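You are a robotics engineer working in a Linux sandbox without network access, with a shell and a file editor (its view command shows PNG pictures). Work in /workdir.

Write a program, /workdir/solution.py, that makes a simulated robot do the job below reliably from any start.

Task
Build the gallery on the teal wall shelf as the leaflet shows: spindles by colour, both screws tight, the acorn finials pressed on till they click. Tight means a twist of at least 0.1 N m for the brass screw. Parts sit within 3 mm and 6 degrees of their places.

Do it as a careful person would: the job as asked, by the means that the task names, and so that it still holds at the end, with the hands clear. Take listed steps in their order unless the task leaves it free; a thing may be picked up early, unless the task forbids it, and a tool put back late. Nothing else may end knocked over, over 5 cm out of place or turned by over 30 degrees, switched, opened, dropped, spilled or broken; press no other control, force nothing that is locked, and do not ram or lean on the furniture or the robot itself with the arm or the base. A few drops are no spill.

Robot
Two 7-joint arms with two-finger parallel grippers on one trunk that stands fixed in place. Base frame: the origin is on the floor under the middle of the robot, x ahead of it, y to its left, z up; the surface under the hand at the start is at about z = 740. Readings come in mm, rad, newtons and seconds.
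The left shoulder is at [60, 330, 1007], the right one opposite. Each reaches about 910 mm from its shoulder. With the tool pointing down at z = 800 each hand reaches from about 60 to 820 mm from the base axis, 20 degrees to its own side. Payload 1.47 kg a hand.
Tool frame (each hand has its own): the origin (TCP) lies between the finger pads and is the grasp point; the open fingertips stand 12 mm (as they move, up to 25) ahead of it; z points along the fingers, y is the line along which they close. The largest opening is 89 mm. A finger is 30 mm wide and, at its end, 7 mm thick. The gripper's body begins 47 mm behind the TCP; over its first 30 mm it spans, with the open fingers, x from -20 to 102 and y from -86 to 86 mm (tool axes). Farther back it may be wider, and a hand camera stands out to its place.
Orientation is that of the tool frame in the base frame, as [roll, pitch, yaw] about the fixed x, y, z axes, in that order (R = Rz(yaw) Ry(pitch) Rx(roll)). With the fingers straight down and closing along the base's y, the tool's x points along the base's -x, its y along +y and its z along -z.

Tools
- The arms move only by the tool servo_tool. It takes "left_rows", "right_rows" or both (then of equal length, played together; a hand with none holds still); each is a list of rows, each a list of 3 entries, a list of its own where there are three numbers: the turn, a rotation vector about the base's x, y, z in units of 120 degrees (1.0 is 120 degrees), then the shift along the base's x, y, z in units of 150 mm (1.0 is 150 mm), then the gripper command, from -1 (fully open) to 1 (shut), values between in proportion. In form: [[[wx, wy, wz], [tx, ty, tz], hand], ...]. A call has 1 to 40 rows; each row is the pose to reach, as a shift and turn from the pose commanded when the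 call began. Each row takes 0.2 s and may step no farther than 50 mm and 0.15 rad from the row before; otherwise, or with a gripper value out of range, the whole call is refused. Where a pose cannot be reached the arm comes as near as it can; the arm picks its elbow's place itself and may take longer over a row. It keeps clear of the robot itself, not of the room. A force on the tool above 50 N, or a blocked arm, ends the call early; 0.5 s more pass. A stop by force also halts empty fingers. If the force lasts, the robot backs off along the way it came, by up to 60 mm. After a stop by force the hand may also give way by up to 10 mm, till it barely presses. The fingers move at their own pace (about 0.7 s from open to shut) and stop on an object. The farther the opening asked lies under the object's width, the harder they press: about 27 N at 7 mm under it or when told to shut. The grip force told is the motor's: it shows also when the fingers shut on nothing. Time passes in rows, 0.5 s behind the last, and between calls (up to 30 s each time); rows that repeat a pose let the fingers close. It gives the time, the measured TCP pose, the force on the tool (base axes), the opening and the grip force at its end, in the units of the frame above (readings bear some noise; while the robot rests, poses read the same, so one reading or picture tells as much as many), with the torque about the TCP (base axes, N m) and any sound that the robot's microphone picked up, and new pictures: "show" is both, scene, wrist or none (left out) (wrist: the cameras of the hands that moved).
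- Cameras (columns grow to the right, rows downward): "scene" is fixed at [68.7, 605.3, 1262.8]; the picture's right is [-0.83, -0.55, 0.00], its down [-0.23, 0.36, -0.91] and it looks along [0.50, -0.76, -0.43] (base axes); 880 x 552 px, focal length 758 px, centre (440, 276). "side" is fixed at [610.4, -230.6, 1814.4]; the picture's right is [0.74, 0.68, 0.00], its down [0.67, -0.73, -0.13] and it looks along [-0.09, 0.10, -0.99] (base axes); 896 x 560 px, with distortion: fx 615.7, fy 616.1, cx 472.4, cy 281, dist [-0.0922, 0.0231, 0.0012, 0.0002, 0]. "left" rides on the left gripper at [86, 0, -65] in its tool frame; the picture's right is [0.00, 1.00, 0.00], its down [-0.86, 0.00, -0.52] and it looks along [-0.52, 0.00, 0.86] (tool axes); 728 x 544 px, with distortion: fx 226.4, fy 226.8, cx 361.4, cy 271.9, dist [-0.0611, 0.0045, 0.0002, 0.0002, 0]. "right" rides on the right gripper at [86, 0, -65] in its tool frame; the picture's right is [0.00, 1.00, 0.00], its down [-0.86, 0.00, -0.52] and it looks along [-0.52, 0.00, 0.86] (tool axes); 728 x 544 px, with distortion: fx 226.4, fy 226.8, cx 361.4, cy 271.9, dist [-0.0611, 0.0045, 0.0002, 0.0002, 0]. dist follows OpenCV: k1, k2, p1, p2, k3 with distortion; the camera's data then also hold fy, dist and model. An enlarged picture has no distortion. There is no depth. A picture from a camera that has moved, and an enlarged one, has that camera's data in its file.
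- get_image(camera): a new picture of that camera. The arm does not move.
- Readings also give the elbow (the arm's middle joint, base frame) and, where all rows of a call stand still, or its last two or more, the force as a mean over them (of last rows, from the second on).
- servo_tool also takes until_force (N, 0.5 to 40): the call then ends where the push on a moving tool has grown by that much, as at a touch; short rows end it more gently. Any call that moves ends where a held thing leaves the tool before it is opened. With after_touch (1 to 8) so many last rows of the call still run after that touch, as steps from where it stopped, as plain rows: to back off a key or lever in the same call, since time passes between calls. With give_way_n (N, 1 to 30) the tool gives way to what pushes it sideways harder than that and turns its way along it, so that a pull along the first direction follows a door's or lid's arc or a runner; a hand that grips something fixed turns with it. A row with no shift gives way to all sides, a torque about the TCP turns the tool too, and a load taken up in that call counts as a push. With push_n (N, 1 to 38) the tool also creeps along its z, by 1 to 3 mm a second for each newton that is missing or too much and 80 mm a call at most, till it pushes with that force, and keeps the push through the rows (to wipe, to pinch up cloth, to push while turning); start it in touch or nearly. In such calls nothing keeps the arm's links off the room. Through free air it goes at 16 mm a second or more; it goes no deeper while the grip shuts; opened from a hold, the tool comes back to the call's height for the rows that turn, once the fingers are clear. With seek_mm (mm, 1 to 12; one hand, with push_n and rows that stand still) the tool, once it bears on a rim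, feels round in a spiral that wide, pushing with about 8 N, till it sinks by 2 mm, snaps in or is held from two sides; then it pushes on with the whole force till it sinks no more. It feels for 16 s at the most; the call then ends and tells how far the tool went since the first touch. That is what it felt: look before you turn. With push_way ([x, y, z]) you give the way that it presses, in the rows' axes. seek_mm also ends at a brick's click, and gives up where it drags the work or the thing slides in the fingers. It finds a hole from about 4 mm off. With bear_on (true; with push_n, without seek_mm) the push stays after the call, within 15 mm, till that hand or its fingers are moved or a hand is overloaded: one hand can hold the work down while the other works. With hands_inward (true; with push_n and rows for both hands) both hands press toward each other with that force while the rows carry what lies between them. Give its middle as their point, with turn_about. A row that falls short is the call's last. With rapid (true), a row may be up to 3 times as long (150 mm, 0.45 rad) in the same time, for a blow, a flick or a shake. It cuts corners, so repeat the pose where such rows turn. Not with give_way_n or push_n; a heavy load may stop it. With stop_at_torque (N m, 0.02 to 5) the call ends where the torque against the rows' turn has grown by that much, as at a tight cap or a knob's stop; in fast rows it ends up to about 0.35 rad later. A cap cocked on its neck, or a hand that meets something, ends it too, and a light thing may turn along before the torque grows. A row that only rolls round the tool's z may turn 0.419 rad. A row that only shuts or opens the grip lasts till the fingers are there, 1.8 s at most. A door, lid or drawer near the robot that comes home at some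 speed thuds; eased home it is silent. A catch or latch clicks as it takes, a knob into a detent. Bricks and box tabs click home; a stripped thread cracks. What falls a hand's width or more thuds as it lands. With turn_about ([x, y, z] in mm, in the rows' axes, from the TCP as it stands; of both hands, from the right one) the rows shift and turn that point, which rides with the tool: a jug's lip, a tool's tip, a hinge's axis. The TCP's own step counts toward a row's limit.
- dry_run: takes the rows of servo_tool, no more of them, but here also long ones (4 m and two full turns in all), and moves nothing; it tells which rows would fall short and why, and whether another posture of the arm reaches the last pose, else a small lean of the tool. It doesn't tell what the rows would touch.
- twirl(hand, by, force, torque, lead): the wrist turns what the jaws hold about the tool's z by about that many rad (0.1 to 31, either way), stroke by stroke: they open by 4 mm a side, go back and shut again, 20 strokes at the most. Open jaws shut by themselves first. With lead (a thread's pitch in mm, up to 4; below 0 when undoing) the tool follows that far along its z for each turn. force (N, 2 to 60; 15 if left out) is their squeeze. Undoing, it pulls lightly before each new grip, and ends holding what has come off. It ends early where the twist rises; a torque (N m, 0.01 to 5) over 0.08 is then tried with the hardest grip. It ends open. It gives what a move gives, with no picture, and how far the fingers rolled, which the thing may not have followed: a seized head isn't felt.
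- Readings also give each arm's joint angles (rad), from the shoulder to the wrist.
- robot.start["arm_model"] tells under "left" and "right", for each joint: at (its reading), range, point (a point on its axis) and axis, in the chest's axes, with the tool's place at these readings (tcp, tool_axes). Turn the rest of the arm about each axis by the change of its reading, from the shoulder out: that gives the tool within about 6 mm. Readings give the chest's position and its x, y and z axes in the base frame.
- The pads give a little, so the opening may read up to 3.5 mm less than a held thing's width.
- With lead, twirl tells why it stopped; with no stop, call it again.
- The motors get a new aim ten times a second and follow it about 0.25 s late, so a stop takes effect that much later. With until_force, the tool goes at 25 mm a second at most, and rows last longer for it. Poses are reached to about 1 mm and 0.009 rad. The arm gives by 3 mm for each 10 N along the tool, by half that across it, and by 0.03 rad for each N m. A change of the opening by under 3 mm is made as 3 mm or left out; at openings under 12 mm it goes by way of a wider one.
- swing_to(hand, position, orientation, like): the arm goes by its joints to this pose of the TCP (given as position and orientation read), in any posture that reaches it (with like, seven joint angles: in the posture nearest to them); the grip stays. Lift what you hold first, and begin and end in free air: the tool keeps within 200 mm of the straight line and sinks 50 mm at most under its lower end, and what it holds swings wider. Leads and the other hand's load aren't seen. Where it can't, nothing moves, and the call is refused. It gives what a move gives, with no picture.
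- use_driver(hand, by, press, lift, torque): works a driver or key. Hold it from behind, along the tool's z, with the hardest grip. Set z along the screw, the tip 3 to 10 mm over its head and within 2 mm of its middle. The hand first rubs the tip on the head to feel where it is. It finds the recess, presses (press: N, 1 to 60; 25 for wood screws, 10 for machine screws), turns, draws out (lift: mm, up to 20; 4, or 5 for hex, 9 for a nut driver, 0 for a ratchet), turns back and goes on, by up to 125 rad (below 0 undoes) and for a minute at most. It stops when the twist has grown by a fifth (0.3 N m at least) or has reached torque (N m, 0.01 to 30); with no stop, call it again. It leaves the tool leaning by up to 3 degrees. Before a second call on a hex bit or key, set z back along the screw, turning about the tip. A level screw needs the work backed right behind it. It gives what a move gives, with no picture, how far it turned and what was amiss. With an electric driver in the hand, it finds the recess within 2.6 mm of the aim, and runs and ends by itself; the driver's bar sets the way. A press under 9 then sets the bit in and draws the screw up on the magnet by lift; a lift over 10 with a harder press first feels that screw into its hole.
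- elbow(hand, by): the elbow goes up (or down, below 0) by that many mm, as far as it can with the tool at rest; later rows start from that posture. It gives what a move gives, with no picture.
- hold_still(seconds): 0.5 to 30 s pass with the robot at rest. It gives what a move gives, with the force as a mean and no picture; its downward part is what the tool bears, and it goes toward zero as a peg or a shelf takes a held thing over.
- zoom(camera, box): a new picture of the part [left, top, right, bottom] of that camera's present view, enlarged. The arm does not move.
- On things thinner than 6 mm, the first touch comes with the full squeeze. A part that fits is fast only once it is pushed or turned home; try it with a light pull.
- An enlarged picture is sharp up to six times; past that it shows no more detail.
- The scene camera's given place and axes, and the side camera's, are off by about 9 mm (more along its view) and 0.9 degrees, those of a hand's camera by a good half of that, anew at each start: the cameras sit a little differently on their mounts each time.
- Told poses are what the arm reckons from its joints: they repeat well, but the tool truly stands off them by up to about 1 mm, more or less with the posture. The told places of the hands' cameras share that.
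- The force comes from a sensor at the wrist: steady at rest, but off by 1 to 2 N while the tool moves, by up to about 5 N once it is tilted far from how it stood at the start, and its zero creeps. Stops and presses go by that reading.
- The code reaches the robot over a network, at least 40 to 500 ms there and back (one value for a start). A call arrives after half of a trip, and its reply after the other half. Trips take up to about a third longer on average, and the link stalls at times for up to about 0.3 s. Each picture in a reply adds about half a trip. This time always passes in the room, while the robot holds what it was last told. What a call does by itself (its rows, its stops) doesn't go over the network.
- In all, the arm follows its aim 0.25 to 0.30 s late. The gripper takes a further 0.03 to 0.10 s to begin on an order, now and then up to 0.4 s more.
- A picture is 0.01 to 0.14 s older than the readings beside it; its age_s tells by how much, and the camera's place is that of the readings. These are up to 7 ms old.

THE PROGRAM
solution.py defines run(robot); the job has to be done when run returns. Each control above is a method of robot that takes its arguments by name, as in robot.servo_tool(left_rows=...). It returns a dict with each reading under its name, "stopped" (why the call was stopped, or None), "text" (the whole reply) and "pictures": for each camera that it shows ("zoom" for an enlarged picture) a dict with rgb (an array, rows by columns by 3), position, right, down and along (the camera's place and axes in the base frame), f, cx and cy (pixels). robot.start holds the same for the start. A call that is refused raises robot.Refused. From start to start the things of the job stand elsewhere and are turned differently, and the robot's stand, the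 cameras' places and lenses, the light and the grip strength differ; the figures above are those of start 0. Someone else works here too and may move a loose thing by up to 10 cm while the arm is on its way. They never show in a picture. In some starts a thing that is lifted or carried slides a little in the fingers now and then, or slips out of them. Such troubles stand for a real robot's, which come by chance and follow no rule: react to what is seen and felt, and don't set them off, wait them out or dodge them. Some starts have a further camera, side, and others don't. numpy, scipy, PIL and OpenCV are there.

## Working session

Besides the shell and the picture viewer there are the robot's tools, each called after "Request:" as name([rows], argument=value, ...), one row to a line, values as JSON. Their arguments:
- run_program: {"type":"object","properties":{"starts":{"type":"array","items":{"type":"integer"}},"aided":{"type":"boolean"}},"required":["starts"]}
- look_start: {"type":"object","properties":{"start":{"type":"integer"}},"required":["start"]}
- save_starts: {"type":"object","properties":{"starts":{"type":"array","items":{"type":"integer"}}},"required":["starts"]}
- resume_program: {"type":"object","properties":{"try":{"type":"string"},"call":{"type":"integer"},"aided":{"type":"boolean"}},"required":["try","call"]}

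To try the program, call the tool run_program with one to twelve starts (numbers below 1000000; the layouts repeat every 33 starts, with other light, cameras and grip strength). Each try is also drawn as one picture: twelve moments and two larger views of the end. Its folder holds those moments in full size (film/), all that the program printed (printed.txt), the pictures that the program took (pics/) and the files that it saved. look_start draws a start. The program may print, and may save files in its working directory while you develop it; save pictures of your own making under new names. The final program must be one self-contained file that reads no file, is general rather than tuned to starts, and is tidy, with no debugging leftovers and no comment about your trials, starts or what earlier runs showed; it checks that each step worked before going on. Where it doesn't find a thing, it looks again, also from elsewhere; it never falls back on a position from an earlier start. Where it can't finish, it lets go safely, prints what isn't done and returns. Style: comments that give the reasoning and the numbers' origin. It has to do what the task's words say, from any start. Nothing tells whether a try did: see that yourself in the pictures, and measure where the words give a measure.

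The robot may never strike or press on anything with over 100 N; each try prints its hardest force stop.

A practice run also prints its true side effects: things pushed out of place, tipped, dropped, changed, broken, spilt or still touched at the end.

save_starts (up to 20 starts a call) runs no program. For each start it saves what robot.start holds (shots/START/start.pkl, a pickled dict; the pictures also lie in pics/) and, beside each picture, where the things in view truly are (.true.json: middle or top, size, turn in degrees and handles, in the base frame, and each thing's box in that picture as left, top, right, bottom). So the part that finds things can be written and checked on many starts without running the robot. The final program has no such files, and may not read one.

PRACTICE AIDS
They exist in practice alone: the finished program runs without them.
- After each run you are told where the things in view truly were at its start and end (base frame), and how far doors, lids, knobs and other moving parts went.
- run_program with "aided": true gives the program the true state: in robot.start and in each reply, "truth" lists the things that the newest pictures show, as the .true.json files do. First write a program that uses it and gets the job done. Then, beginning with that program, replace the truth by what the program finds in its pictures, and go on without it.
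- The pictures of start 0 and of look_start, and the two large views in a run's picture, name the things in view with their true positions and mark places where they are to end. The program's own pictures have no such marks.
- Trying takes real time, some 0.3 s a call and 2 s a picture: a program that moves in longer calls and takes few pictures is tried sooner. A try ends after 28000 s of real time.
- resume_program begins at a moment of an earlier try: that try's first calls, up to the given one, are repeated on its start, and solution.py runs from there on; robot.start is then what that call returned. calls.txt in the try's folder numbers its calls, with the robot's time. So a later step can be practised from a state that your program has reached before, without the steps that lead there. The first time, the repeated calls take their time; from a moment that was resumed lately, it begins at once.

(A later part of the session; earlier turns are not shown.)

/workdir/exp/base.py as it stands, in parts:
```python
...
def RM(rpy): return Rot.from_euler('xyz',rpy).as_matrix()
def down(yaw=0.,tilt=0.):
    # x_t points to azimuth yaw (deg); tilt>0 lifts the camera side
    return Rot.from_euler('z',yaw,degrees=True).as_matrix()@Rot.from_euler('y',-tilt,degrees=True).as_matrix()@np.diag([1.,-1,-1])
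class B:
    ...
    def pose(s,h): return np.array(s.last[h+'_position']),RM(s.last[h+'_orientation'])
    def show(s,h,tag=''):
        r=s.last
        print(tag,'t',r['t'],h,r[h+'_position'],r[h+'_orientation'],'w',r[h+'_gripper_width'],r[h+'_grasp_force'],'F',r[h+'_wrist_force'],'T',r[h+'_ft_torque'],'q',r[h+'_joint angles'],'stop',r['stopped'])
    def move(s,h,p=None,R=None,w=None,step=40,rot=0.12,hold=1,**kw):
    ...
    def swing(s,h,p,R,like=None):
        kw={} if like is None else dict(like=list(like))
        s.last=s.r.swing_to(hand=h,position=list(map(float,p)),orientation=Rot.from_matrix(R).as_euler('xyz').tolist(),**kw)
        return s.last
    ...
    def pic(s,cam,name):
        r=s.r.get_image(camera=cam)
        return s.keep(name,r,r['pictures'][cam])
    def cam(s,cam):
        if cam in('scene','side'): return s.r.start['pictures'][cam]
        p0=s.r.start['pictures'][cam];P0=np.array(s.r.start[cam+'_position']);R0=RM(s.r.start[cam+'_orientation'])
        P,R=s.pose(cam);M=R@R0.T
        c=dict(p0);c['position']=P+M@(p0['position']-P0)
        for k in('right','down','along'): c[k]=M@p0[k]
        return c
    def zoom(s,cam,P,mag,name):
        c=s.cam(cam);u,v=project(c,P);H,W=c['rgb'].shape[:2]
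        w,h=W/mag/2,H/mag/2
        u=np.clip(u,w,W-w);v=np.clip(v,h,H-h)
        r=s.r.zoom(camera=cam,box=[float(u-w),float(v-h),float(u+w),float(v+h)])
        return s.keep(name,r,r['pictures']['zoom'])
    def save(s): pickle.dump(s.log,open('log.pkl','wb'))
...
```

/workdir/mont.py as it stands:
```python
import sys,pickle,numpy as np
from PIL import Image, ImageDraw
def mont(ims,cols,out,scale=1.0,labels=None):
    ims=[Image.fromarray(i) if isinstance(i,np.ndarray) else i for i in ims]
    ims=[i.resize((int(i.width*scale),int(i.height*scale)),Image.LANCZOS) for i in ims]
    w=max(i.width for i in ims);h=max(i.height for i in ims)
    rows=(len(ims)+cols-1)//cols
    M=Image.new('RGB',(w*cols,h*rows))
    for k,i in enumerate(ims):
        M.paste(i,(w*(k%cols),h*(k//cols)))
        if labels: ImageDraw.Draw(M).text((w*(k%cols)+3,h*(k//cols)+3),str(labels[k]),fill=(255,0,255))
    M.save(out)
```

```bash
cd /workdir; cat > exp/kin.py <<'E'
UPPER,FORE,WRIST=np.array([52.5,0,293.]),np.array([-77.5,0,342.5]),np.array([-76.,0,246.8])
QLO=np.array([-3.054,-2.024,-3.054,-0.052,-3.054,-1.658,-3.054]);QHI=np.array([3.054,2.059,3.054,3.159,3.054,3.106,3.054])
def rz(a):
    a=np.asarray(a,float);c,s,o=np.cos(a),np.sin(a),np.zeros_like(a)
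    return np.stack([c,-s,o,s,c,o,o,o,o+1],-1).reshape(a.shape+(3,3))
def ry(a):
    a=np.asarray(a,float);c,s,o=np.cos(a),np.sin(a),np.zeros_like(a)
    return np.stack([c,o,s,o,o+1,o,-s,o,c],-1).reshape(a.shape+(3,3))
def wrap(a): return (a+np.pi)%(2*np.pi)-np.pi
def fk(h,q):
    s=-1 if h=='left' else 1;S=np.array([60.,-330*s,1007]);q=np.asarray(q,float)
    R3=rz(s*q[...,0])@ry(q[...,1])@rz(s*q[...,2]);E=S+R3@UPPER
    R4=R3@ry(q[...,3]);W=E+R4@FORE
    R6=R4@rz(s*q[...,4])@ry(q[...,5])
    return W+R6@WRIST,R6@rz(s*q[...,6]+np.pi),E,W
def ik(h,p,R,n=90):
    s=-1 if h=='left' else 1;S=np.array([60.,-330*s,1007])
    q7=np.linspace(QLO[6],QHI[6],n);R6=R@rz(-np.pi-s*q7)
    d=np.asarray(p)-R6@WRIST-S;nn=R6[:,:,1];D2=(d*d).sum(1)
    lu,lf=np.linalg.norm(UPPER),np.linalg.norm(FORE)
    with np.errstate(invalid='ignore'):
        q4=np.arccos((D2-lu*lu-lf*lf)/(2*lu*lf))+np.arctan2(52.5,293)+np.arctan2(77.5,342.5)
        d4=ry(-q4)@UPPER+FORE
        dp=d-nn*(d*nn).sum(1)[:,None];L=np.linalg.norm(dp,axis=1);e1=dp/L[:,None];e2=np.cross(nn,e1);c=d4[:,2]/L;sn=np.sqrt(1-c*c)
    out=[]
    for k in(1,-1):
        z4=c[:,None]*e1+k*sn[:,None]*e2;x4=(d-d4[:,2:]*z4)/d4[:,:1];R4=np.stack([x4,np.cross(z4,x4),z4],-1)
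        R3=R4@ry(-q4);M=R4.transpose(0,2,1)@R6
        q5=np.arctan2(-M[:,0,1],M[:,1,1]);q6=np.arctan2(-M[:,2,0],M[:,2,2])
        for f in(1,-1):
            q2=f*np.arccos(np.clip(R3[:,2,2],-1,1));q1=np.arctan2(f*R3[:,1,2],f*R3[:,0,2]);q3=np.arctan2(f*R3[:,2,1],-f*R3[:,2,0])
            out.append(np.stack([s*q1,q2,s*q3,q4,s*q5,q6,q7],1))
    Q=np.concatenate(out)
    with np.errstate(invalid='ignore'): return Q[((Q>QLO+.03)&(Q<QHI-.03)).all(1)]
def best(h,p,R):
    Q=ik(h,p,R)
    if not len(Q): return None
    E=fk(h,Q)[2]
    cost=-E[:,2]/100+.5*np.abs(Q[:,2])+.3*np.abs(Q[:,4])+.2*np.abs(Q[:,0])+3*np.maximum(np.abs(Q[:,6])-2.7,0)
    return Q[np.argmin(cost)]
def go(b,h,p,R):
    q=best(h,p,R)
    if q is None: print('no ik',h,p);return False
    try: b.swing(h,p,R,q.tolist())
    except b.r.Refused as e: print('refused',h,p,e);return False
    print('go',h,np.round(p),'want',q.round(2),'got',np.round(b.last[h+'_joint angles'],2),'err',(b.pose(h)[0]-p).round(1),'t',b.last['t'],b.last['stopped'])
    return True
def lookat(P,dist,yaw,tilt):
    # the camera's axis meets P at that distance, 12 degrees up the picture
    R=down(yaw,tilt);a=np.radians(31.1-12);v=R@np.array([-np.sin(a),0,np.cos(a)])
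    return np.asarray(P)-dist*v-R@np.array([86,0,-65.]),R
E
cat > exp/t.py <<'E'
import pickle
for i in (0,1,2):
    s=pickle.load(open(f'shots/{i}/start.pkl','rb'))
    for h in('left','right'):
        q=s[h+'_joint angles'];p,R,E,W=fk(h,q);print((p-s[h+'_position']).round(1),abs(R-RM(s[h+'_orientation'])).max().round(4),(E-s[h+'_elbow']).round(1))
        Q=ik(h,p,R);pp,RR,_,_=fk(h,Q);print(len(Q),abs(pp-p).max().round(5),abs(RR-R).max().round(5),best(h,p,R).round(2),q)
E
cat exp/base.py exp/kin.py exp/t.py > /tmp/t.py; python3 /tmp/t.py
cat > exp/e2.py <<'E'
def run(robot):
    b=B(robot);C=np.array([560,-128,770.])
    go(b,'left',[350,450,1050],down(180))
    # calibration views of the shelf
    for k,(P,d,yaw,tilt) in enumerate([(C,230,180,0),(C,230,90,0),(C,230,0,0),(C,230,-90,0),(C,380,180,0),(C,250,180,-25),(C,250,0,30),(C+[0,-120,0],250,120,0)]):
        if go(b,'right',*lookat(P,d,yaw,tilt)):
            b.zoom('right',C,1.5 if d<300 else 2.5,f'cal{k}')
            if k==0:
                for j,dy in enumerate((-138,-45,45,138)): b.zoom('right',C+[0,dy,0],5,f'hole{j}')
    # parts, closely
    for name,P,views in [('screw',[518,-449,753],[(180,0),(90,0)]),('finial',[532,-553,750],[(180,0),(90,0),(90,-30)]),('finial2',[585,-515,759],[(90,-20),(180,0)]),('ferr',[458,-439,756],[(180,0),(180,-35)]),('rail',[411,-318,765],[(180,0)])]:
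        for k,(yaw,tilt) in enumerate(views):
            if go(b,'right',*lookat(P,170,yaw,tilt)): b.zoom('right',P,6,f'{name}{k}')
    go(b,'right',[400,-350,1000],down(180))
    for name,P,views in [('spin',[465,112,800],[(180,-45,260),(200,-30,230)]),('post',[539,256,795],[(90,-45,260),(90,0,220)]),('rack',[540,170,780],[(180,0,330)]),('back',[620,-128,800],[(135,-40,380)])]:
        for k,(yaw,tilt,d) in enumerate(views):
            if go(b,'left',*lookat(P,d,yaw,tilt)): b.zoom('left',P,2.5 if name in('rack','back') else 5,f'{name}{k}')
    # the right gripper, seen by the left camera
    go(b,'left',[420,330,1000],down(90,-50))
    T=np.array([420,-60,1000.])
    for k,yaw in enumerate((90,180,-90)):
        go(b,'right',T,down(yaw))
        for w in ((88,40,10) if k==0 else (40,)):
            b.move('right',w=w,hold=4)
            b.zoom('left',T+[0,0,60],2.2,f'grip{yaw}_{w}')
        b.pic('left',f'gripall{yaw}')
    b.save()
E
cat exp/base.py exp/kin.py exp/e2.py > solution.py
```

```text
[-0.1 -0.2  0.2] 0.0018 [-0.1 -0.5  0.4]
80 0.0 0.0 [ 0.46 -0.22  0.19  1.94  0.04  1.42 -2.5 ] [0.586, -0.213, 0.077, 1.939, 0.016, 1.415, -2.484]
[-0.1 -0.5 -0.1] 0.0019 [-0.6  0.6  0.1]
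129 0.0 0.0 [ 0.76 -0.55 -0.39  2.14 -0.2   1.52 -2.71] [1.302, -0.752, -0.705, 2.114, -0.461, 1.639, -2.429]
[-0.4 -0.   0.1] 0.0014 [-0.2  0.2  0.3]
91 0.0 0.0 [-0.79 -0.27 -0.06  2.1  -0.01  1.31  2.3 ] [-0.515, -0.281, -0.297, 2.103, -0.08, 1.309, 2.36]
[-0.3  0.3 -0.6] 0.0016 [ 0.3 -0.   0.2]
89 0.0 0.0 [ 0.41 -0.11  0.09  2.02  0.01  1.23 -2.64] [0.625, -0.11, -0.11, 2.018, -0.012, 1.234, -2.623]
[ 0.4 -0.1  0.2] 0.0022 [-0.3 -0.1  0.3]
89 0.0 0.0 [-1.33  0.48  1.61  1.88 -0.5   1.31 -2.71] [1.864, -0.737, -1.426, 1.857, -0.733, 1.452, -2.546]
[-0.2  0.3 -0.2] 0.0007 [-0.4  0.3 -0.4]
96 0.0 0.0 [ 0.25 -0.18  0.19  2.04  0.04  1.28 -2.71] [1.456, -0.3, -0.876, 2.033, -0.237, 1.311, -2.478]
```

Request:
run_program(starts=[0])

```text
start 0: the program ran to its end; ended at 145 s after 71 calls; force stops 0; side effects: none; picture: runs/004_start0/film.png
truly, at the start (base frame, mm): china ferrule middle [351.0, -122.0, 747.0], turned 119.0 degrees; blue spindle middle [465.0, 167.0, 796.0], turned -90.0 degrees; china ferrule middle [458.0, -439.0, 756.0], turned -36.0 degrees; orange spindle middle [535.0, 197.0, 796.0], turned -90.0 degrees; china ferrule middle [513.0, -405.0, 756.0], turned -167.0 degrees; yellow spindle middle [465.0, 222.0, 796.0], turned -90.0 degrees; china ferrule middle [380.0, -465.0, 756.0], turned 88.0 degrees; orange spindle middle [465.0, 112.0, 796.0], turned -90.0 degrees; china ferrule middle [360.0, -224.0, 752.0], turned -40.0 degrees; blue spindle middle [535.0, 142.0, 796.0], turned -90.0 degrees; oak gallery rail middle [440.0, -183.0, 757.0], turned 78.0 degrees; square post middle [539.0, 256.0, 791.0], turned -53.0 degrees; square post middle [688.0, 76.0, 791.0], turned 80.0 degrees; brass screw middle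 [609.0, -340.0, 753.0], turned -83.0 degrees; acorn finial middle [532.0, -553.0, 750.0], turned -176.0 degrees; brass screw middle [518.0, -449.0, 753.0], turned -68.0 degrees
truly, at the end (base frame, mm): china ferrule middle [351.0, -122.0, 747.0], turned 119.0 degrees; blue spindle middle [465.0, 167.0, 796.0], turned -90.0 degrees; china ferrule middle [458.0, -439.0, 756.0], turned -36.0 degrees; orange spindle middle [535.0, 197.0, 796.0], turned -90.0 degrees; china ferrule middle [513.0, -405.0, 756.0], turned -167.0 degrees; yellow spindle middle [465.0, 222.0, 796.0], turned -90.0 degrees; china ferrule middle [380.0, -465.0, 756.0], turned 88.0 degrees; orange spindle middle [465.0, 112.0, 796.0], turned -90.0 degrees; china ferrule middle [360.0, -224.0, 752.0], turned -40.0 degrees; blue spindle middle [535.0, 142.0, 796.0], turned -90.0 degrees; oak gallery rail middle [440.0, -183.0, 757.0], turned 78.0 degrees; square post middle [539.0, 256.0, 791.0], turned -53.0 degrees; square post middle [688.0, 76.0, 791.0], turned 80.0 degrees; brass screw middle [609.0, -340.0, 753.0], turned -83.0 degrees; acorn finial middle [532.0, -553.0, 750.0], turned -176.0 degrees; brass screw middle [518.0, -449.0, 753.0], turned -68.0 degrees
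  859.] want [-0.23  0.36  0.    1.93 -0.47  0.82 -1.48] got [-0.22  0.36 -0.    1.93 -0.47  0.82 -1.47] err [-0.4 -0.3 -0.4] t 65.7 None
go right [ 615. -515.  855.] want [-0.08  0.52 -0.29  1.69  0.17  0.96  2.71] got [-0.07  0.52 -0.3   1.7   0.18  0.95  2.71] err [-0.1 -0.1 -0. ] t 71.6 None
go right [ 488. -439.  852.] want [ 0.23  0.09 -0.48  2.31  0.06  0.76  2.85] got [ 0.21  0.08 -0.46  2.32  0.06  0.75  2.85] err [-0.3  0.4 -0.2] t 73.5 None
go right [ 428. -439.  852.] want [-0.24 -0.22  0.1   2.77  1.69  0.1   1.34] got [-0.23 -0.22  0.09  2.77  1.7   0.1   1.33] err [-0.  -0.3 -0.3] t 76.5 None
go right [ 441. -318.  861.] want [ 1.31 -0.41 -1.26  2.49 -0.52  0.85 -2.71] got [ 1.3  -0.39 -1.25  2.49 -0.51  0.85 -2.72] err [0.4 0.4 0.3] t 82.2 None
go right [ 400 -350 1000] want [-0.91 -0.63  0.69  2.37  0.4   1.3   2.71] got [-0.9  -0.62  0.69  2.37  0.39  1.3   2.71] err [ 0.2  0.3 -0.4] t 89.4 None
go left [338. 112. 928.] want [ 0.8  -0.63  0.1   2.9  -1.08  0.6  -1.41] got [ 0.8  -0.62  0.09  2.9  -1.08  0.61 -1.41] err [-0.1 -0.5 -0.4] t 94.8 None
go left [402.  89. 937.] want [ 0.71 -0.26  0.09  2.5  -0.66  0.79 -1.54] got [ 0.7  -0.26  0.09  2.5  -0.66  0.78 -1.54] err [-0.1  0.1 -0.6] t 96.4 None
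go left [539. 383. 923.] want [-0.47  0.31  0.05  1.88  0.7   1.39  0.86] got [-0.46  0.31  0.04  1.88  0.71  1.39  0.85] err [-0.3  0.3 -0.1] t 100.3 None
go left [539. 242. 938.] want [ 0.21  0.09 -0.03  2.03  0.    1.03  1.75] got [ 0.18  0.08  0.    2.03 -0.    1.03  1.76] err [0.1 0.1 0.4] t 102.4 None
go left [ 518.  170. 1027.] want [-0.63  0.04  0.98  1.84 -0.03  1.28 -2.78] got [-0.36  0.03  0.7   1.84 -0.02  1.27 -2.79] err [ 0.2 -0.1  0.5] t 108.7 None
go left [ 466.   26. 1001.] want [ 0.64 -0.25  0.02  2.5   0.41  0.21  2.64] got [ 0.63 -0.24  0.03  2.5   0.42  0.21  2.64] err [-1.  -0.3 -0.7] t 115.9 None
go left [ 420  330 1000] want [-0.59 -0.16  0.1   2.26  0.76  1.56  0.86] got [-0.54 -0.16  0.06  2.26  0.75  1.55  0.86] err [-0.3  0.2  0.1] t 119.0 None
go right [ 420.  -60. 1000.] want [ 0.65 -0.09 -0.01  2.04 -0.    1.19 -0.93] got [ 0.6  -0.09  0.04  2.04  0.    1.19 -0.93] err [-0.1 -0.4  0.4] t 123.9 None
go right [ 420.  -60. 1000.] want [ 0.55 -0.09  0.09  2.04  0.01  1.19 -2.5 ] got [ 0.64 -0.09 -0.    2.04  0.    1.19 -2.5 ] err [ 0.1 -0.5  0.4] t 133.9 None
go right [ 420.  -60. 1000.] want [ 0.87 -0.09 -0.22  2.04 -0.02  1.19  2.23] got [ 0.77 -0.09 -0.12  2.04 -0.01  1.18  2.22] err [-0.1  0.1  0.5] t 142.7 None
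```

```bash
cd /workdir; grep -v '^go' runs/004_start0/printed.txt; python3 -c "
import pickle
from mont import *
L=pickle.load(open('runs/004_start0/log.pkl','rb'))
print([l['name'] for l in L])
A=[l for l in L if not l['name'].startswith(('cal','grip'))]
mont([l['pic']['rgb'] for l in A],5,'pics/m1.png',0.54,[l['name'] for l in A])
A=[l for l in L if l['name'].startswith(('grip'))]
mont([l['pic']['rgb'] for l in A],4,'pics/m2.png',0.67,[l['name'] for l in A])
"
```

```text
['cal0', 'hole0', 'hole1', 'hole2', 'hole3', 'cal1', 'cal2', 'cal3', 'cal4', 'cal5', 'cal6', 'cal7', 'screw0', 'screw1', 'finial0', 'finial1', 'finial2', 'finial20', 'finial21', 'ferr0', 'ferr1', 'rail0', 'spin0', 'spin1', 'post0', 'post1', 'rack0', 'back0', 'grip90_88', 'grip90_40', 'grip90_10', 'gripall90', 'grip180_40', 'gripall180', 'grip-90_40', 'gripall-90']
```

View /workdir/pics/m1.png

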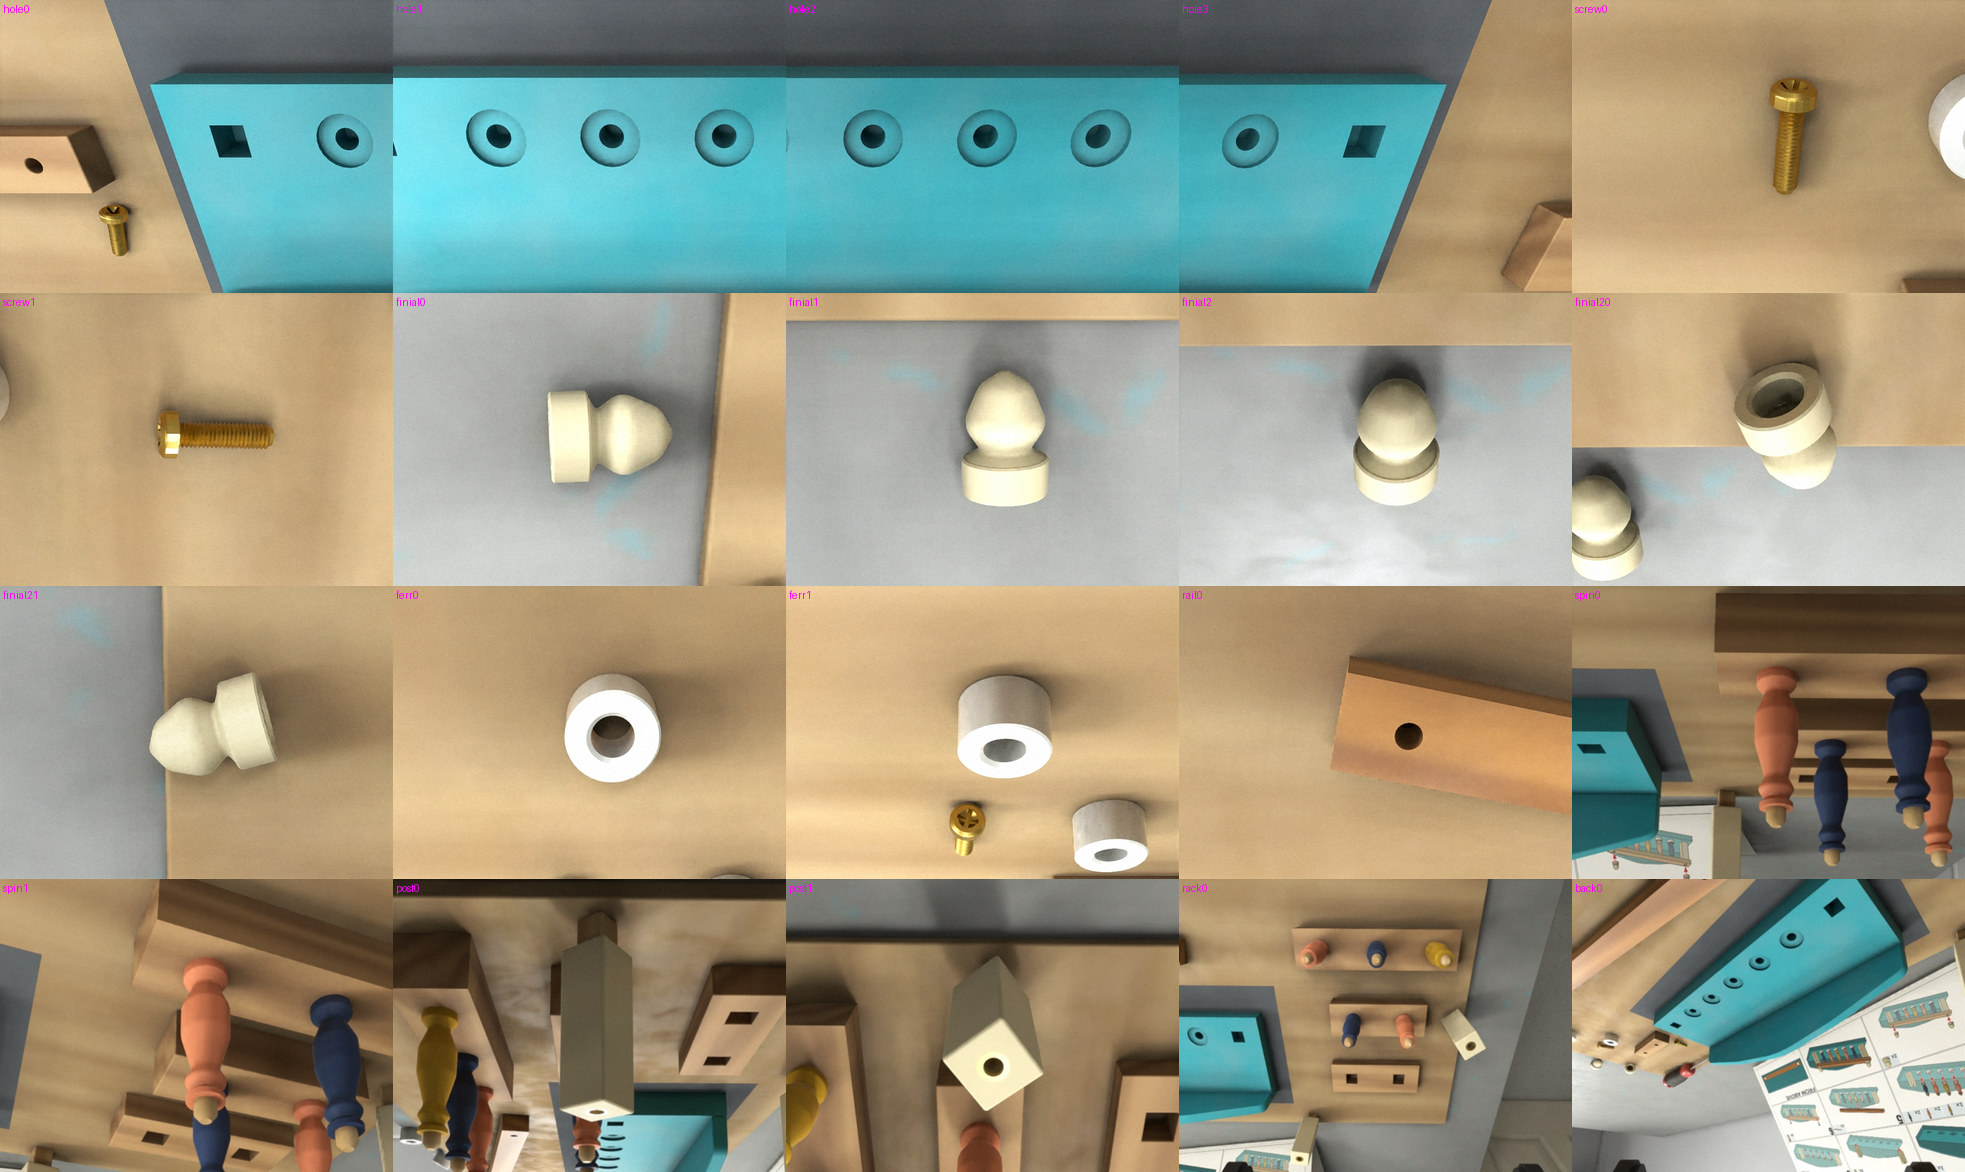

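View /workdir/pics/m2.png

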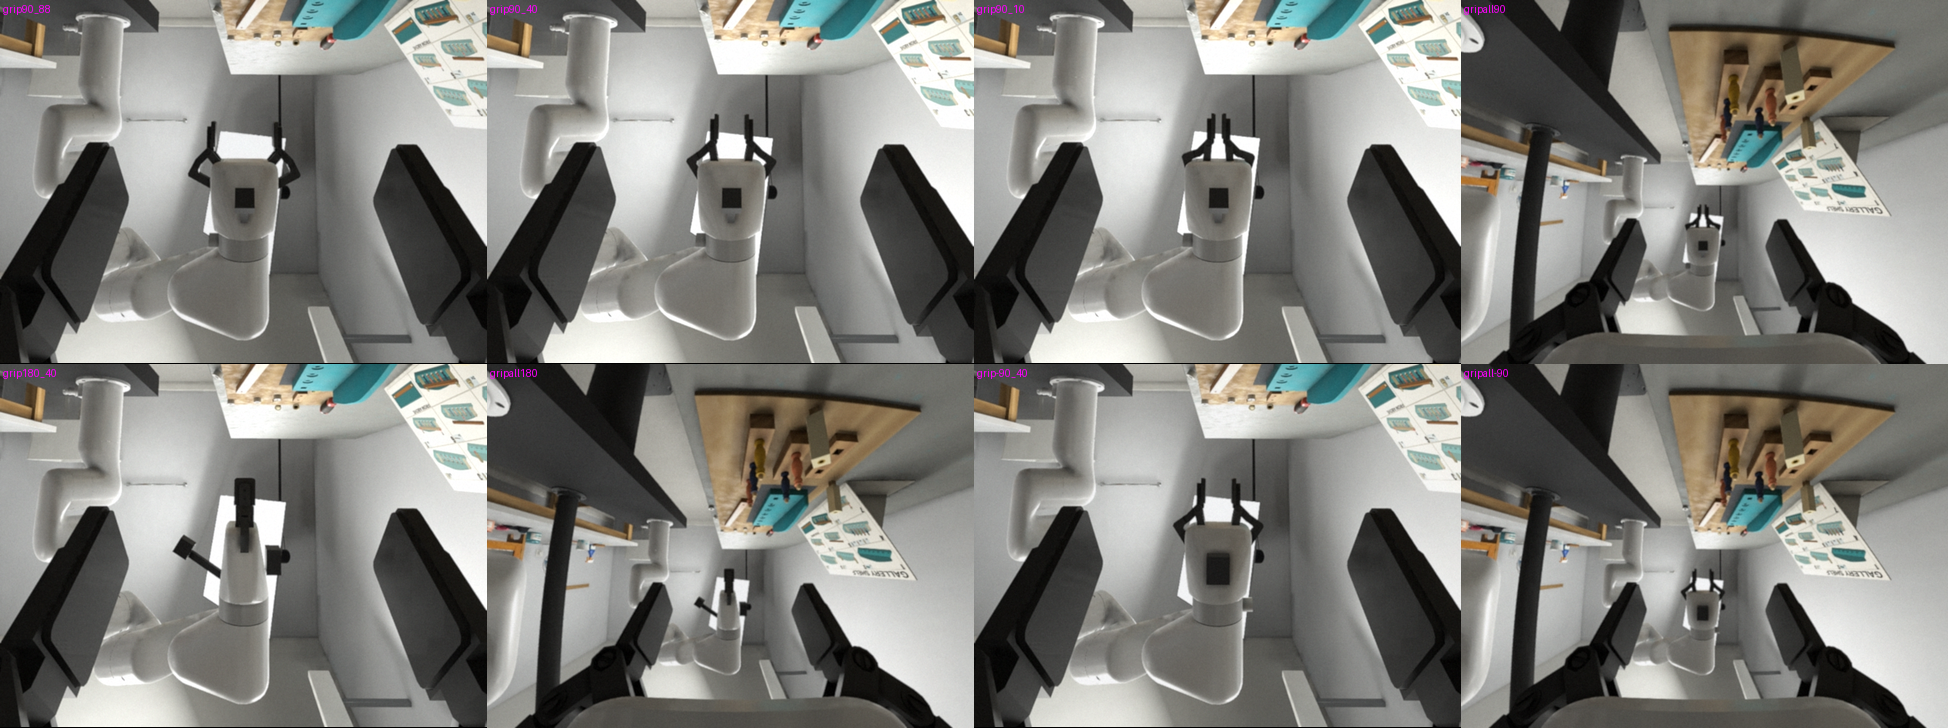

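```bash
cd /workdir; cat > exp/fit0.py <<'E'
import pickle,numpy as np,cv2
from scipy.spatial.transform import Rotation as Rot
from PIL import Image
np.set_printoptions(precision=3,suppress=True,linewidth=160)
def cam_of(pic,corr=np.zeros(6)):
    A=np.stack([pic['right'],pic['down'],pic['along']],1);U,_,V=np.linalg.svd(A);A=U@V
    return pic['position']+A@corr[:3],A@Rot.from_rotvec(corr[3:]).as_matrix()
def proj(pic,cam,X):
    d=(np.asarray(X,float)-cam[0])@cam[1];return d[...,:2]/d[...,2:]*pic['f']+[pic['cx']-.5,pic['cy']-.5]
def back(pic,cam,uv,z):
    r=cam[1]@np.array([(uv[0]+.5-pic['cx'])/pic['f'],(uv[1]+.5-pic['cy'])/pic['f'],1]);return cam[0]+r*(z-cam[0][2])/r[2]
def ring(c,r,n=32):
    a=np.arange(n)*2*np.pi/n;return np.c_[c[0]+r*np.cos(a),c[1]+r*np.sin(a),np.full(n,c[2])],np.c_[-np.sin(a),np.cos(a),0*a]
def line(a,b,n):
    a,b=np.array(a,float),np.array(b,float);t=((np.arange(n)+.5)/n*.8+.1)[:,None];return a+(b-a)*t,np.tile((b-a)/np.linalg.norm(b-a),(n,1))
def search(img,uv,nr,L):
    s=np.arange(-L-1,L+1.01,.5);tn=np.c_[-nr[:,1],nr[:,0]]
    acc=0
    for k in(-1,0,1):
        G=(uv[:,None]+s[None,:,None]*nr[:,None]+k*tn[:,None]).astype(np.float32)
        acc=acc+cv2.remap(img,G[...,0],G[...,1],cv2.INTER_LINEAR,borderMode=cv2.BORDER_REPLICATE)/3
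    g=np.linalg.norm(acc[:,4:]-acc[:,:-4],axis=2);s=s[2:-2]
    j=np.clip(np.argmax(g*np.exp(-.5*(s/L)**2),1),1,len(s)-2);i=np.arange(len(j))
    a,b,c=g[i,j-1],g[i,j],g[i,j+1]
    return s[j]+.5*np.clip((a-c)/(2*np.minimum(a-2*b+c,-1e-6)),-1,1),b
def fit(pics,model,camf,x,prior,Ls=(20,12,8,5,3,3,2,2),draw=None):
    x=np.array(x,float);x0=x.copy();prior=np.array(prior,float)
    imgs=[cv2.GaussianBlur(p['rgb'].astype(np.float32),(0,0),.7) for p in pics]
    def uvs(x): return [proj(p,camf(k,p,x),model(k,x)[0]) for k,p in enumerate(pics)]
    for L in Ls:
        U=uvs(x);N=[];D=[];Wt=[]
        for k,p in enumerate(pics):
            X,T=model(k,x);t=proj(p,camf(k,p,x),X+.1*T)-U[k];t/=np.linalg.norm(t,axis=1)[:,None]+1e-12;n=np.c_[t[:,1],-t[:,0]]
            d,g=search(imgs[k],U[k],n,L);ok=(U[k]>3).all(1)&(U[k]<[725,541]).all(1)&(g>5)
            N.append(n);D.append(d);Wt.append(ok*np.minimum(g/20,1))
        N,D,Wt,U0=np.concatenate(N),np.concatenate(D),np.concatenate(Wt),np.concatenate(U)
        J=np.stack([((np.concatenate(uvs(x+e*prior*1e-3))-U0)*N).sum(1)*1e3 for e in np.eye(len(x))],1)
        dx=np.zeros(len(x))
        for it in range(6):
            r=D-J@dx;w=Wt/(1+(r/max(L/4,.5))**2)**2
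            dx=np.linalg.solve(J.T@(J*w[:,None])+np.eye(len(x)),J.T@(w*D)-(x-x0)/prior)
        x=x+dx*prior
    print('med res',np.median(abs(r[Wt>0])).round(2),'inl',(abs(r[Wt>0])<1).mean().round(2))
    ims=[]
    for p,u in zip(pics,uvs(x)):
        im=p['rgb'].copy()
        for a in u:
            if abs(a).max()<2000: cv2.circle(im,tuple(np.round(a*16).astype(int).tolist()),14,(255,0,0),-1,cv2.LINE_AA,4)
        ims.append(im)
    return x,ims
E
cat > exp/t.py <<'E'
from exp.fit0 import *
from mont import mont
L={l['name']:l for l in pickle.load(open('runs/004_start0/log.pkl','rb'))}
# find dark holes in the calibration views and bundle them
from scipy.optimize import least_squares
obs=[]
for k in range(8):
    p=L[f'cal{k}']['pic'];cam=cam_of(p);g=p['rgb'][...,1].astype(np.float32)
    dark=(g<0.62*cv2.medianBlur(p['rgb'][...,1],41)).astype(np.uint8)
    n,lab,st,ce=cv2.connectedComponentsWithStats(dark)
    for j,y in enumerate([-138,-90,-45,0,45,90,138]):
        B=np.array([back(p,cam,c,768 ) for c in ce]);d=np.linalg.norm(B[:,:2]-[560,-128+y],axis=1)+1e3*(st[:,4]<60);i=d.argmin()
        if d[i]<14: obs.append((p,j,ce[i]))
def res(x):
    return np.concatenate([proj(p,cam_of(p,x[:6]),x[6+3*j:9+3*j])-uv for p,j,uv in obs])
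x0=np.r_[np.zeros(6),np.array([[560,-128+y,768] for y in [-138,-90,-45,0,45,90,138]]).ravel()]
s=least_squares(res,x0,loss='soft_l1',x_scale=[1,1,1,.01,.01,.01]+[1]*21);print(len(obs),s.x[:6],s.x[6:].reshape(-1,3),np.abs(s.fun).mean())
E
PYTHONPATH=. python3 exp/t.py
```

```text
Traceback (most recent call last):
  File "/workdir/exp/t.py", line 1, in <module>
    from exp.fit0 import *
  File "/workdir/exp/fit0.py", line 1, in <module>
    import pickle,numpy as np,cv2
ModuleNotFoundError: No module named 'cv2'
```

```bash
cd /workdir; echo $PYTHONPATH; PYTHONPATH=$PYTHONPATH:. python3 exp/t.py
```

```text
55 [-6.092  1.246 -4.59   0.002 -0.     0.001] [[ 556.303 -264.46   769.586]
 [ 556.388 -217.108  769.057]
 [ 556.308 -173.265  766.7  ]
 [ 556.375 -129.201  766.524]
 [ 556.398  -85.199  766.447]
 [ 556.419  -41.1    766.122]
 [ 556.494    6.206  768.895]] 0.41632645613585834
```

```bash
cd /workdir; cat > exp/t.py <<'E'
from exp.fit0 import *
from mont import mont
L={l['name']:l for l in pickle.load(open('runs/004_start0/log.pkl','rb'))}
pics=[L[n]['pic'] for n in [f'cal{k}' for k in range(8)]+[f'hole{k}' for k in range(4)]]
names='cx cy cz rx ry rz X Y Z yaw pitch rrec rhole depth ym hm front half'.split()
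x0=[-6.1,1.2,-4.6,.002,0,.001,556.4,-129.2,769.3,0,44,11.7,4.7,3,135.3,7,24,160]
prior=[3,3,3,.01,.01,.01,3,3,3,.02,1,1,1,1,2,1,3,3]
def model(k,x):
    X,Y,Z,yaw,pitch,rrec,rhole,depth,ym,hm,front,half=x[6:]
    E=[]
    for j in range(-2,3): E+=[ring([0,j*pitch,0],rrec),ring([0,j*pitch,-depth],rhole,20)]
    for s in(-1,1):
        c=np.array([[-hm,-hm,0],[hm,-hm,0],[hm,hm,0],[-hm,hm,0]])+[0,s*ym,0]
        E+=[line(c[i],c[(i+1)%4],8) for i in range(4)]
        E.append(line([-front,s*half,0],[60,s*half,0],15))
    E.append(line([-front,-half,0],[-front,half,0],60))
    R=Rot.from_rotvec([0,0,yaw]).as_matrix()
    return np.concatenate([e[0] for e in E])@R.T+[X,Y,Z],np.concatenate([e[1] for e in E])@R.T
x,ims=fit(pics,model,lambda k,p,x:cam_of(p,x[:6]),x0,prior,Ls=(8,8,6,5,4,3,3,2,2))
print(dict(zip(names,x.round(4).tolist())))
mont([ims[i] for i in(0,1,8,9)],2,'pics/m1.png',1)
pickle.dump(x,open('exp/cal_r.pkl','wb'))
E
python3 exp/t.py
```

```text
med res 0.2 inl 0.99
{'cx': -6.2043, 'cy': 1.8752, 'cz': -4.752, 'rx': 0.004, 'ry': 0.0, 'rz': -0.0005, 'X': 556.1943, 'Y': -129.2792, 'Z': 769.7807, 'yaw': 0.0008, 'pitch': 44.0084, 'rrec': 11.5223, 'rhole': 4.7175, 'depth': 2.9428, 'ym': 135.0421, 'hm': 6.746, 'front': 23.0691, 'half': 160.1574}
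```

View /workdir/pics/m1.png

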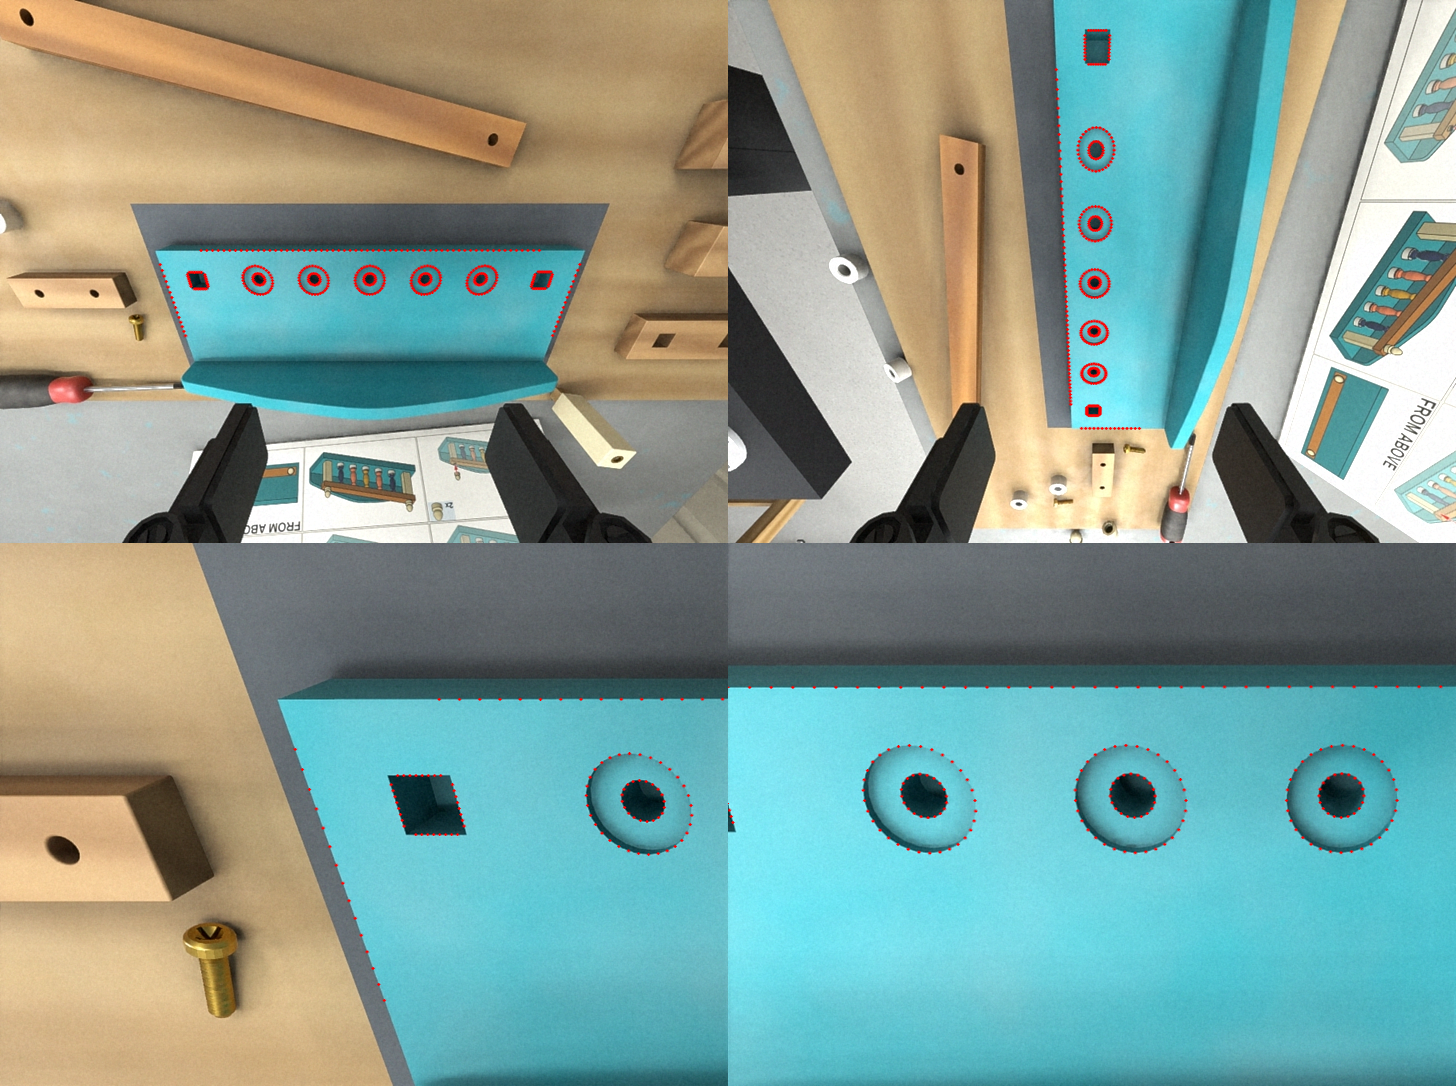

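```bash
cd /workdir; sed -i "s/^    print('go',h/    if 0: print('go',h/" exp/kin.py; cat > exp/e3.py <<'E'
def touch(b,h,dz,f=3,step=2):
    p,R=b.pose(h);b.move(h,p+[0,0,-dz],step=step,hold=0,until_force=f);return b.pose(h)[0]
def run(robot):
    b=B(robot);C=np.array([556.2,-129.3,769.5])
    go(b,'right',[350,-450,1050],down(180))
    for k,(P,d,yaw,tilt) in enumerate([(C,230,180,0),(C,230,90,0),(C,230,0,0),(C,230,-90,0),(C,250,180,-25)]):
        if go(b,'left',*lookat(P,d,yaw,tilt)): b.zoom('left',C,1.5,f'lcal{k}')
    go(b,'left',[400,330,1000],down(180))
    # fingertip height
    go(b,'right',[440,-380,860],down(180))
    for w in (88.8,60,40,22,11,0):
        b.move('right',[440,-380,785],down(180),w=w,hold=4)
        p=touch(b,'right',35);print('tip',w,b.last['right_gripper_width'],round(p[2]-749,1),b.last['right_wrist_force'],b.last['stopped'],b.last['t'])
    b.move('right',[440,-380,900],down(180),w=88.8)
    # the right gripper, seen by the left camera
    go(b,'left',[420,200,1000],down(90,-55))
    T=np.array([420,-60,980.])
    for k,yaw in enumerate((90,180)):
        go(b,'right',T,down(yaw))
        for w in ((88,40,10) if k==0 else (10,)):
            b.move('right',w=w,hold=4)
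            b.zoom('left',T+[0,0,30],3.2,f'grip{yaw}_{w}')
        b.zoom('left',T,6,f'gripz{yaw}')
    # swap: the right camera looks at what the left hand holds
    go(b,'right',[420,-150,1000],down(-90,-55))
    T=np.array([420,40,1020.])
    for name,P,z,yaw in (('spin',[465,112],826,180),('post',[688,76],838,170)):
        go(b,'left',[420,300,1000],down(180))
        b.move('left',w=45,hold=3)
        go(b,'left',[*P,920],down(yaw));b.move('left',[*P,z],step=20);b.move('left',w=0,hold=4);b.show('left',name)
        b.zoom('left',[*P,z-15],3,name+'_own')
        b.move('left',[*P,940],step=20)
        go(b,'left',T,down(90));b.zoom('right',T-[0,0,45],4,name+'_a');b.zoom('right',T-[0,0,75],6,name+'_b')
        go(b,'left',[*P,940],down(yaw));b.move('left',[*P,z+30],step=20);p=touch(b,'left',33);print(p,b.last['stopped']);b.move('left',w=45,hold=4);b.move('left',[*P,940],step=20)
    go(b,'left',[420,300,1000],down(180))
    P=[440,-183];go(b,'right',[*P,900],down(78));b.move('right',w=50,hold=3);b.move('right',[*P,776],step=20);b.move('right',w=0,hold=4);b.show('right','rail')
    b.move('right',[*P,1000],step=20);go(b,'right',[450,-100,1100],down(180,0))
    go(b,'right',[450,-100,1050],down(180,0)@rz(0)@Rot.from_euler('x',0).as_matrix())
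    go(b,'right',[450,-100,1050],Rot.from_euler('x',80,degrees=True).as_matrix()@down(180))
    go(b,'left',[450,220,1050],down(90,-55))
    p=b.pose('right')[0];b.zoom('left',p,2,'rail_a');b.zoom('left',p,6,'rail_b');b.zoom('left',p+[110,0,0],6,'rail_c')
    b.save()
E
cat exp/base.py exp/kin.py exp/e3.py > solution.py
```

```text
(no output)
```

Request:
run_program(starts=[0], aided=true)

```text
start 0: the program ran to its end; ended at 176 s after 83 calls; force stops 0; side effects: gallery rail is still touched; picture: runs/005_start0/film.png
truly, at the start (base frame, mm): china ferrule middle [351.0, -122.0, 747.0], turned 119.0 degrees; blue spindle middle [465.0, 167.0, 796.0], turned -90.0 degrees; china ferrule middle [458.0, -439.0, 756.0], turned -36.0 degrees; orange spindle middle [535.0, 197.0, 796.0], turned -90.0 degrees; china ferrule middle [513.0, -405.0, 756.0], turned -167.0 degrees; yellow spindle middle [465.0, 222.0, 796.0], turned -90.0 degrees; china ferrule middle [380.0, -465.0, 756.0], turned 88.0 degrees; orange spindle middle [465.0, 112.0, 796.0], turned -90.0 degrees; china ferrule middle [360.0, -224.0, 752.0], turned -40.0 degrees; blue spindle middle [535.0, 142.0, 796.0], turned -90.0 degrees; oak gallery rail middle [440.0, -183.0, 757.0], turned 78.0 degrees; square post middle [539.0, 256.0, 791.0], turned -53.0 degrees; square post middle [688.0, 76.0, 791.0], turned 80.0 degrees; brass screw middle [609.0, -340.0, 753.0], turned -83.0 degrees; acorn finial middle [532.0, -553.0, 750.0], turned -176.0 degrees; brass screw middle [518.0, -449.0, 753.0], turned -68.0 degrees
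truly, at the end (base frame, mm): china ferrule middle [351.0, -122.0, 747.0], turned 119.0 degrees; blue spindle middle [465.0, 167.0, 796.0], turned -90.0 degrees; china ferrule middle [458.0, -439.0, 756.0], turned -36.0 degrees; orange spindle middle [535.0, 197.0, 796.0], turned -90.0 degrees; china ferrule middle [513.0, -405.0, 756.0], turned -167.0 degrees; yellow spindle middle [465.0, 222.0, 796.0], turned -90.0 degrees; china ferrule middle [380.0, -465.0, 756.0], turned 88.0 degrees; orange spindle middle [465.0, 112.0, 796.0], turned -90.0 degrees; china ferrule middle [360.0, -224.0, 752.0], turned -40.0 degrees; blue spindle middle [535.0, 142.0, 796.0], turned -90.0 degrees; oak gallery rail middle [450.0, -100.0, 1031.0], turned 180.0 degrees; square post middle [539.0, 256.0, 791.0], turned -53.0 degrees; square post middle [689.0, 76.0, 791.0], turned 80.0 degrees; brass screw middle [609.0, -340.0, 753.0], turned -83.0 degrees; acorn finial middle [532.0, -553.0, 750.0], turned -176.0 degrees; brass screw middle [518.0, -449.0, 753.0], turned -68.0 degrees
tip 88.8 88.8 26.0 [-0.5, -0.2, 0.3] stopped in row 8 (right hand): the force on the tool changed by as much as was asked; the commanded pose now lies on the row's line, as far along as the tool got 34.8
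tip 60 59.9 20.8 [-0.2, -0.3, 0.0] stopped in row 10 (right hand): the force on the tool changed by as much as was asked; the commanded pose now lies on the row's line, as far along as the tool got 38.9
tip 40 40.0 24.0 [-0.3, -0.1, 0.6] stopped in row 8 (right hand): the force on the tool changed by as much as was asked; the commanded pose now lies on the row's line, as far along as the tool got 42.6
tip 22 21.8 24.9 [0.0, 0.1, 0.8] stopped in row 8 (right hand): the force on the tool changed by as much as was asked; the commanded pose now lies on the row's line, as far along as the tool got 46.4
tip 11 10.7 25.0 [-0.1, -0.1, 0.8] stopped in row 8 (right hand): the force on the tool changed by as much as was asked; the commanded pose now lies on the row's line, as far along as the tool got 50.1
tip 0 0.0 24.2 [-0.2, -0.5, 0.2] stopped in row 8 (right hand): the force on the tool changed by as much as was asked; the commanded pose now lies on the row's line, as far along as the tool got 53.9
spin t 92.8 left [464.8, 112.9, 826.0] [3.14, 0.003, 3.138] w 17.8 27.1 F [-0.7, 0.4, -0.1] T [-0.07, -0.1, 0.0] q [0.215, 0.187, 0.281, 2.267, -0.086, 0.695, -2.588] stop None
[465.1 112.  825.6] stopped in row 17 (left hand): the force on the tool changed by as much as was asked; the commanded pose now lies on the row's line, as far along as the tool got
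post t 127.6 left [687.7, 77.0, 837.7] [-3.138, -0.002, 2.967] w 21.8 26.8 F [0.1, 0.2, 0.5] T [-0.03, 0.01, 0.01] q [0.117, 0.916, 0.457, 1.124, -0.386, 1.182, -2.756] stop None
[688.1  76.2 844.6] stopped in row 15 (left hand): the force on the tool changed by as much as was asked; the commanded pose now lies on the row's line, as far along as the tool got
rail t 163.7 right [440.0, -182.7, 776.3] [3.141, -0.002, 1.363] w 24.1 26.7 F [-0.8, -0.7, 0.7] T [-0.1, -0.08, -0.02] q [0.309, 0.166, 0.059, 2.48, -0.017, 0.496, -0.981] stop None
refused right [450, -100, 1050] it found no way there; nothing moved
```

```bash
cd /workdir; python3 -c "
import pickle
from mont import *
L=pickle.load(open('runs/005_start0/log.pkl','rb'))
A=[l for l in L if not l['name'].startswith(('lcal',))]
mont([l['pic']['rgb'] for l in A],4,'pics/m1.png',0.66,[l['name'] for l in A])
for l in L:
  if l['name'].startswith(('post','spin')):
    print(l['name'],l['read']['left_position'],[(t['centre'],t['tilt']) for t in l['truth'] if t['name'][:3] in ('squ','ora')])
"
```

```text
spin_own [464.8, 112.9, 826.0] [([535.0, 197.0, 796.0], 0), ([465.0, 113.0, 797.0], 0), ([539.0, 256.0, 791.0], 0), ([688.0, 76.0, 791.0], 0)]
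spin_a [420.0, 39.7, 1020.2] [([535.0, 197.0, 796.0], 0), ([420.0, 40.0, 991.0], 0), ([539.0, 256.0, 791.0], 0), ([688.0, 76.0, 791.0], 0)]
spin_b [420.0, 39.7, 1020.2] [([535.0, 197.0, 796.0], 0), ([420.0, 40.0, 991.0], 0), ([539.0, 256.0, 791.0], 0), ([688.0, 76.0, 791.0], 0)]
post_own [687.7, 77.0, 837.7] [([535.0, 197.0, 796.0], 0), ([465.0, 112.0, 796.0], 0), ([539.0, 256.0, 791.0], 0), ([688.0, 76.0, 792.0], 0)]
post_a [419.8, 40.0, 1019.7] [([535.0, 197.0, 796.0], 0), ([465.0, 112.0, 796.0], 0), ([539.0, 256.0, 791.0], 0), ([420.0, 39.0, 970.0], 0)]
post_b [419.8, 40.0, 1019.7] [([535.0, 197.0, 796.0], 0), ([465.0, 112.0, 796.0], 0), ([539.0, 256.0, 791.0], 0), ([420.0, 39.0, 970.0], 0)]
```

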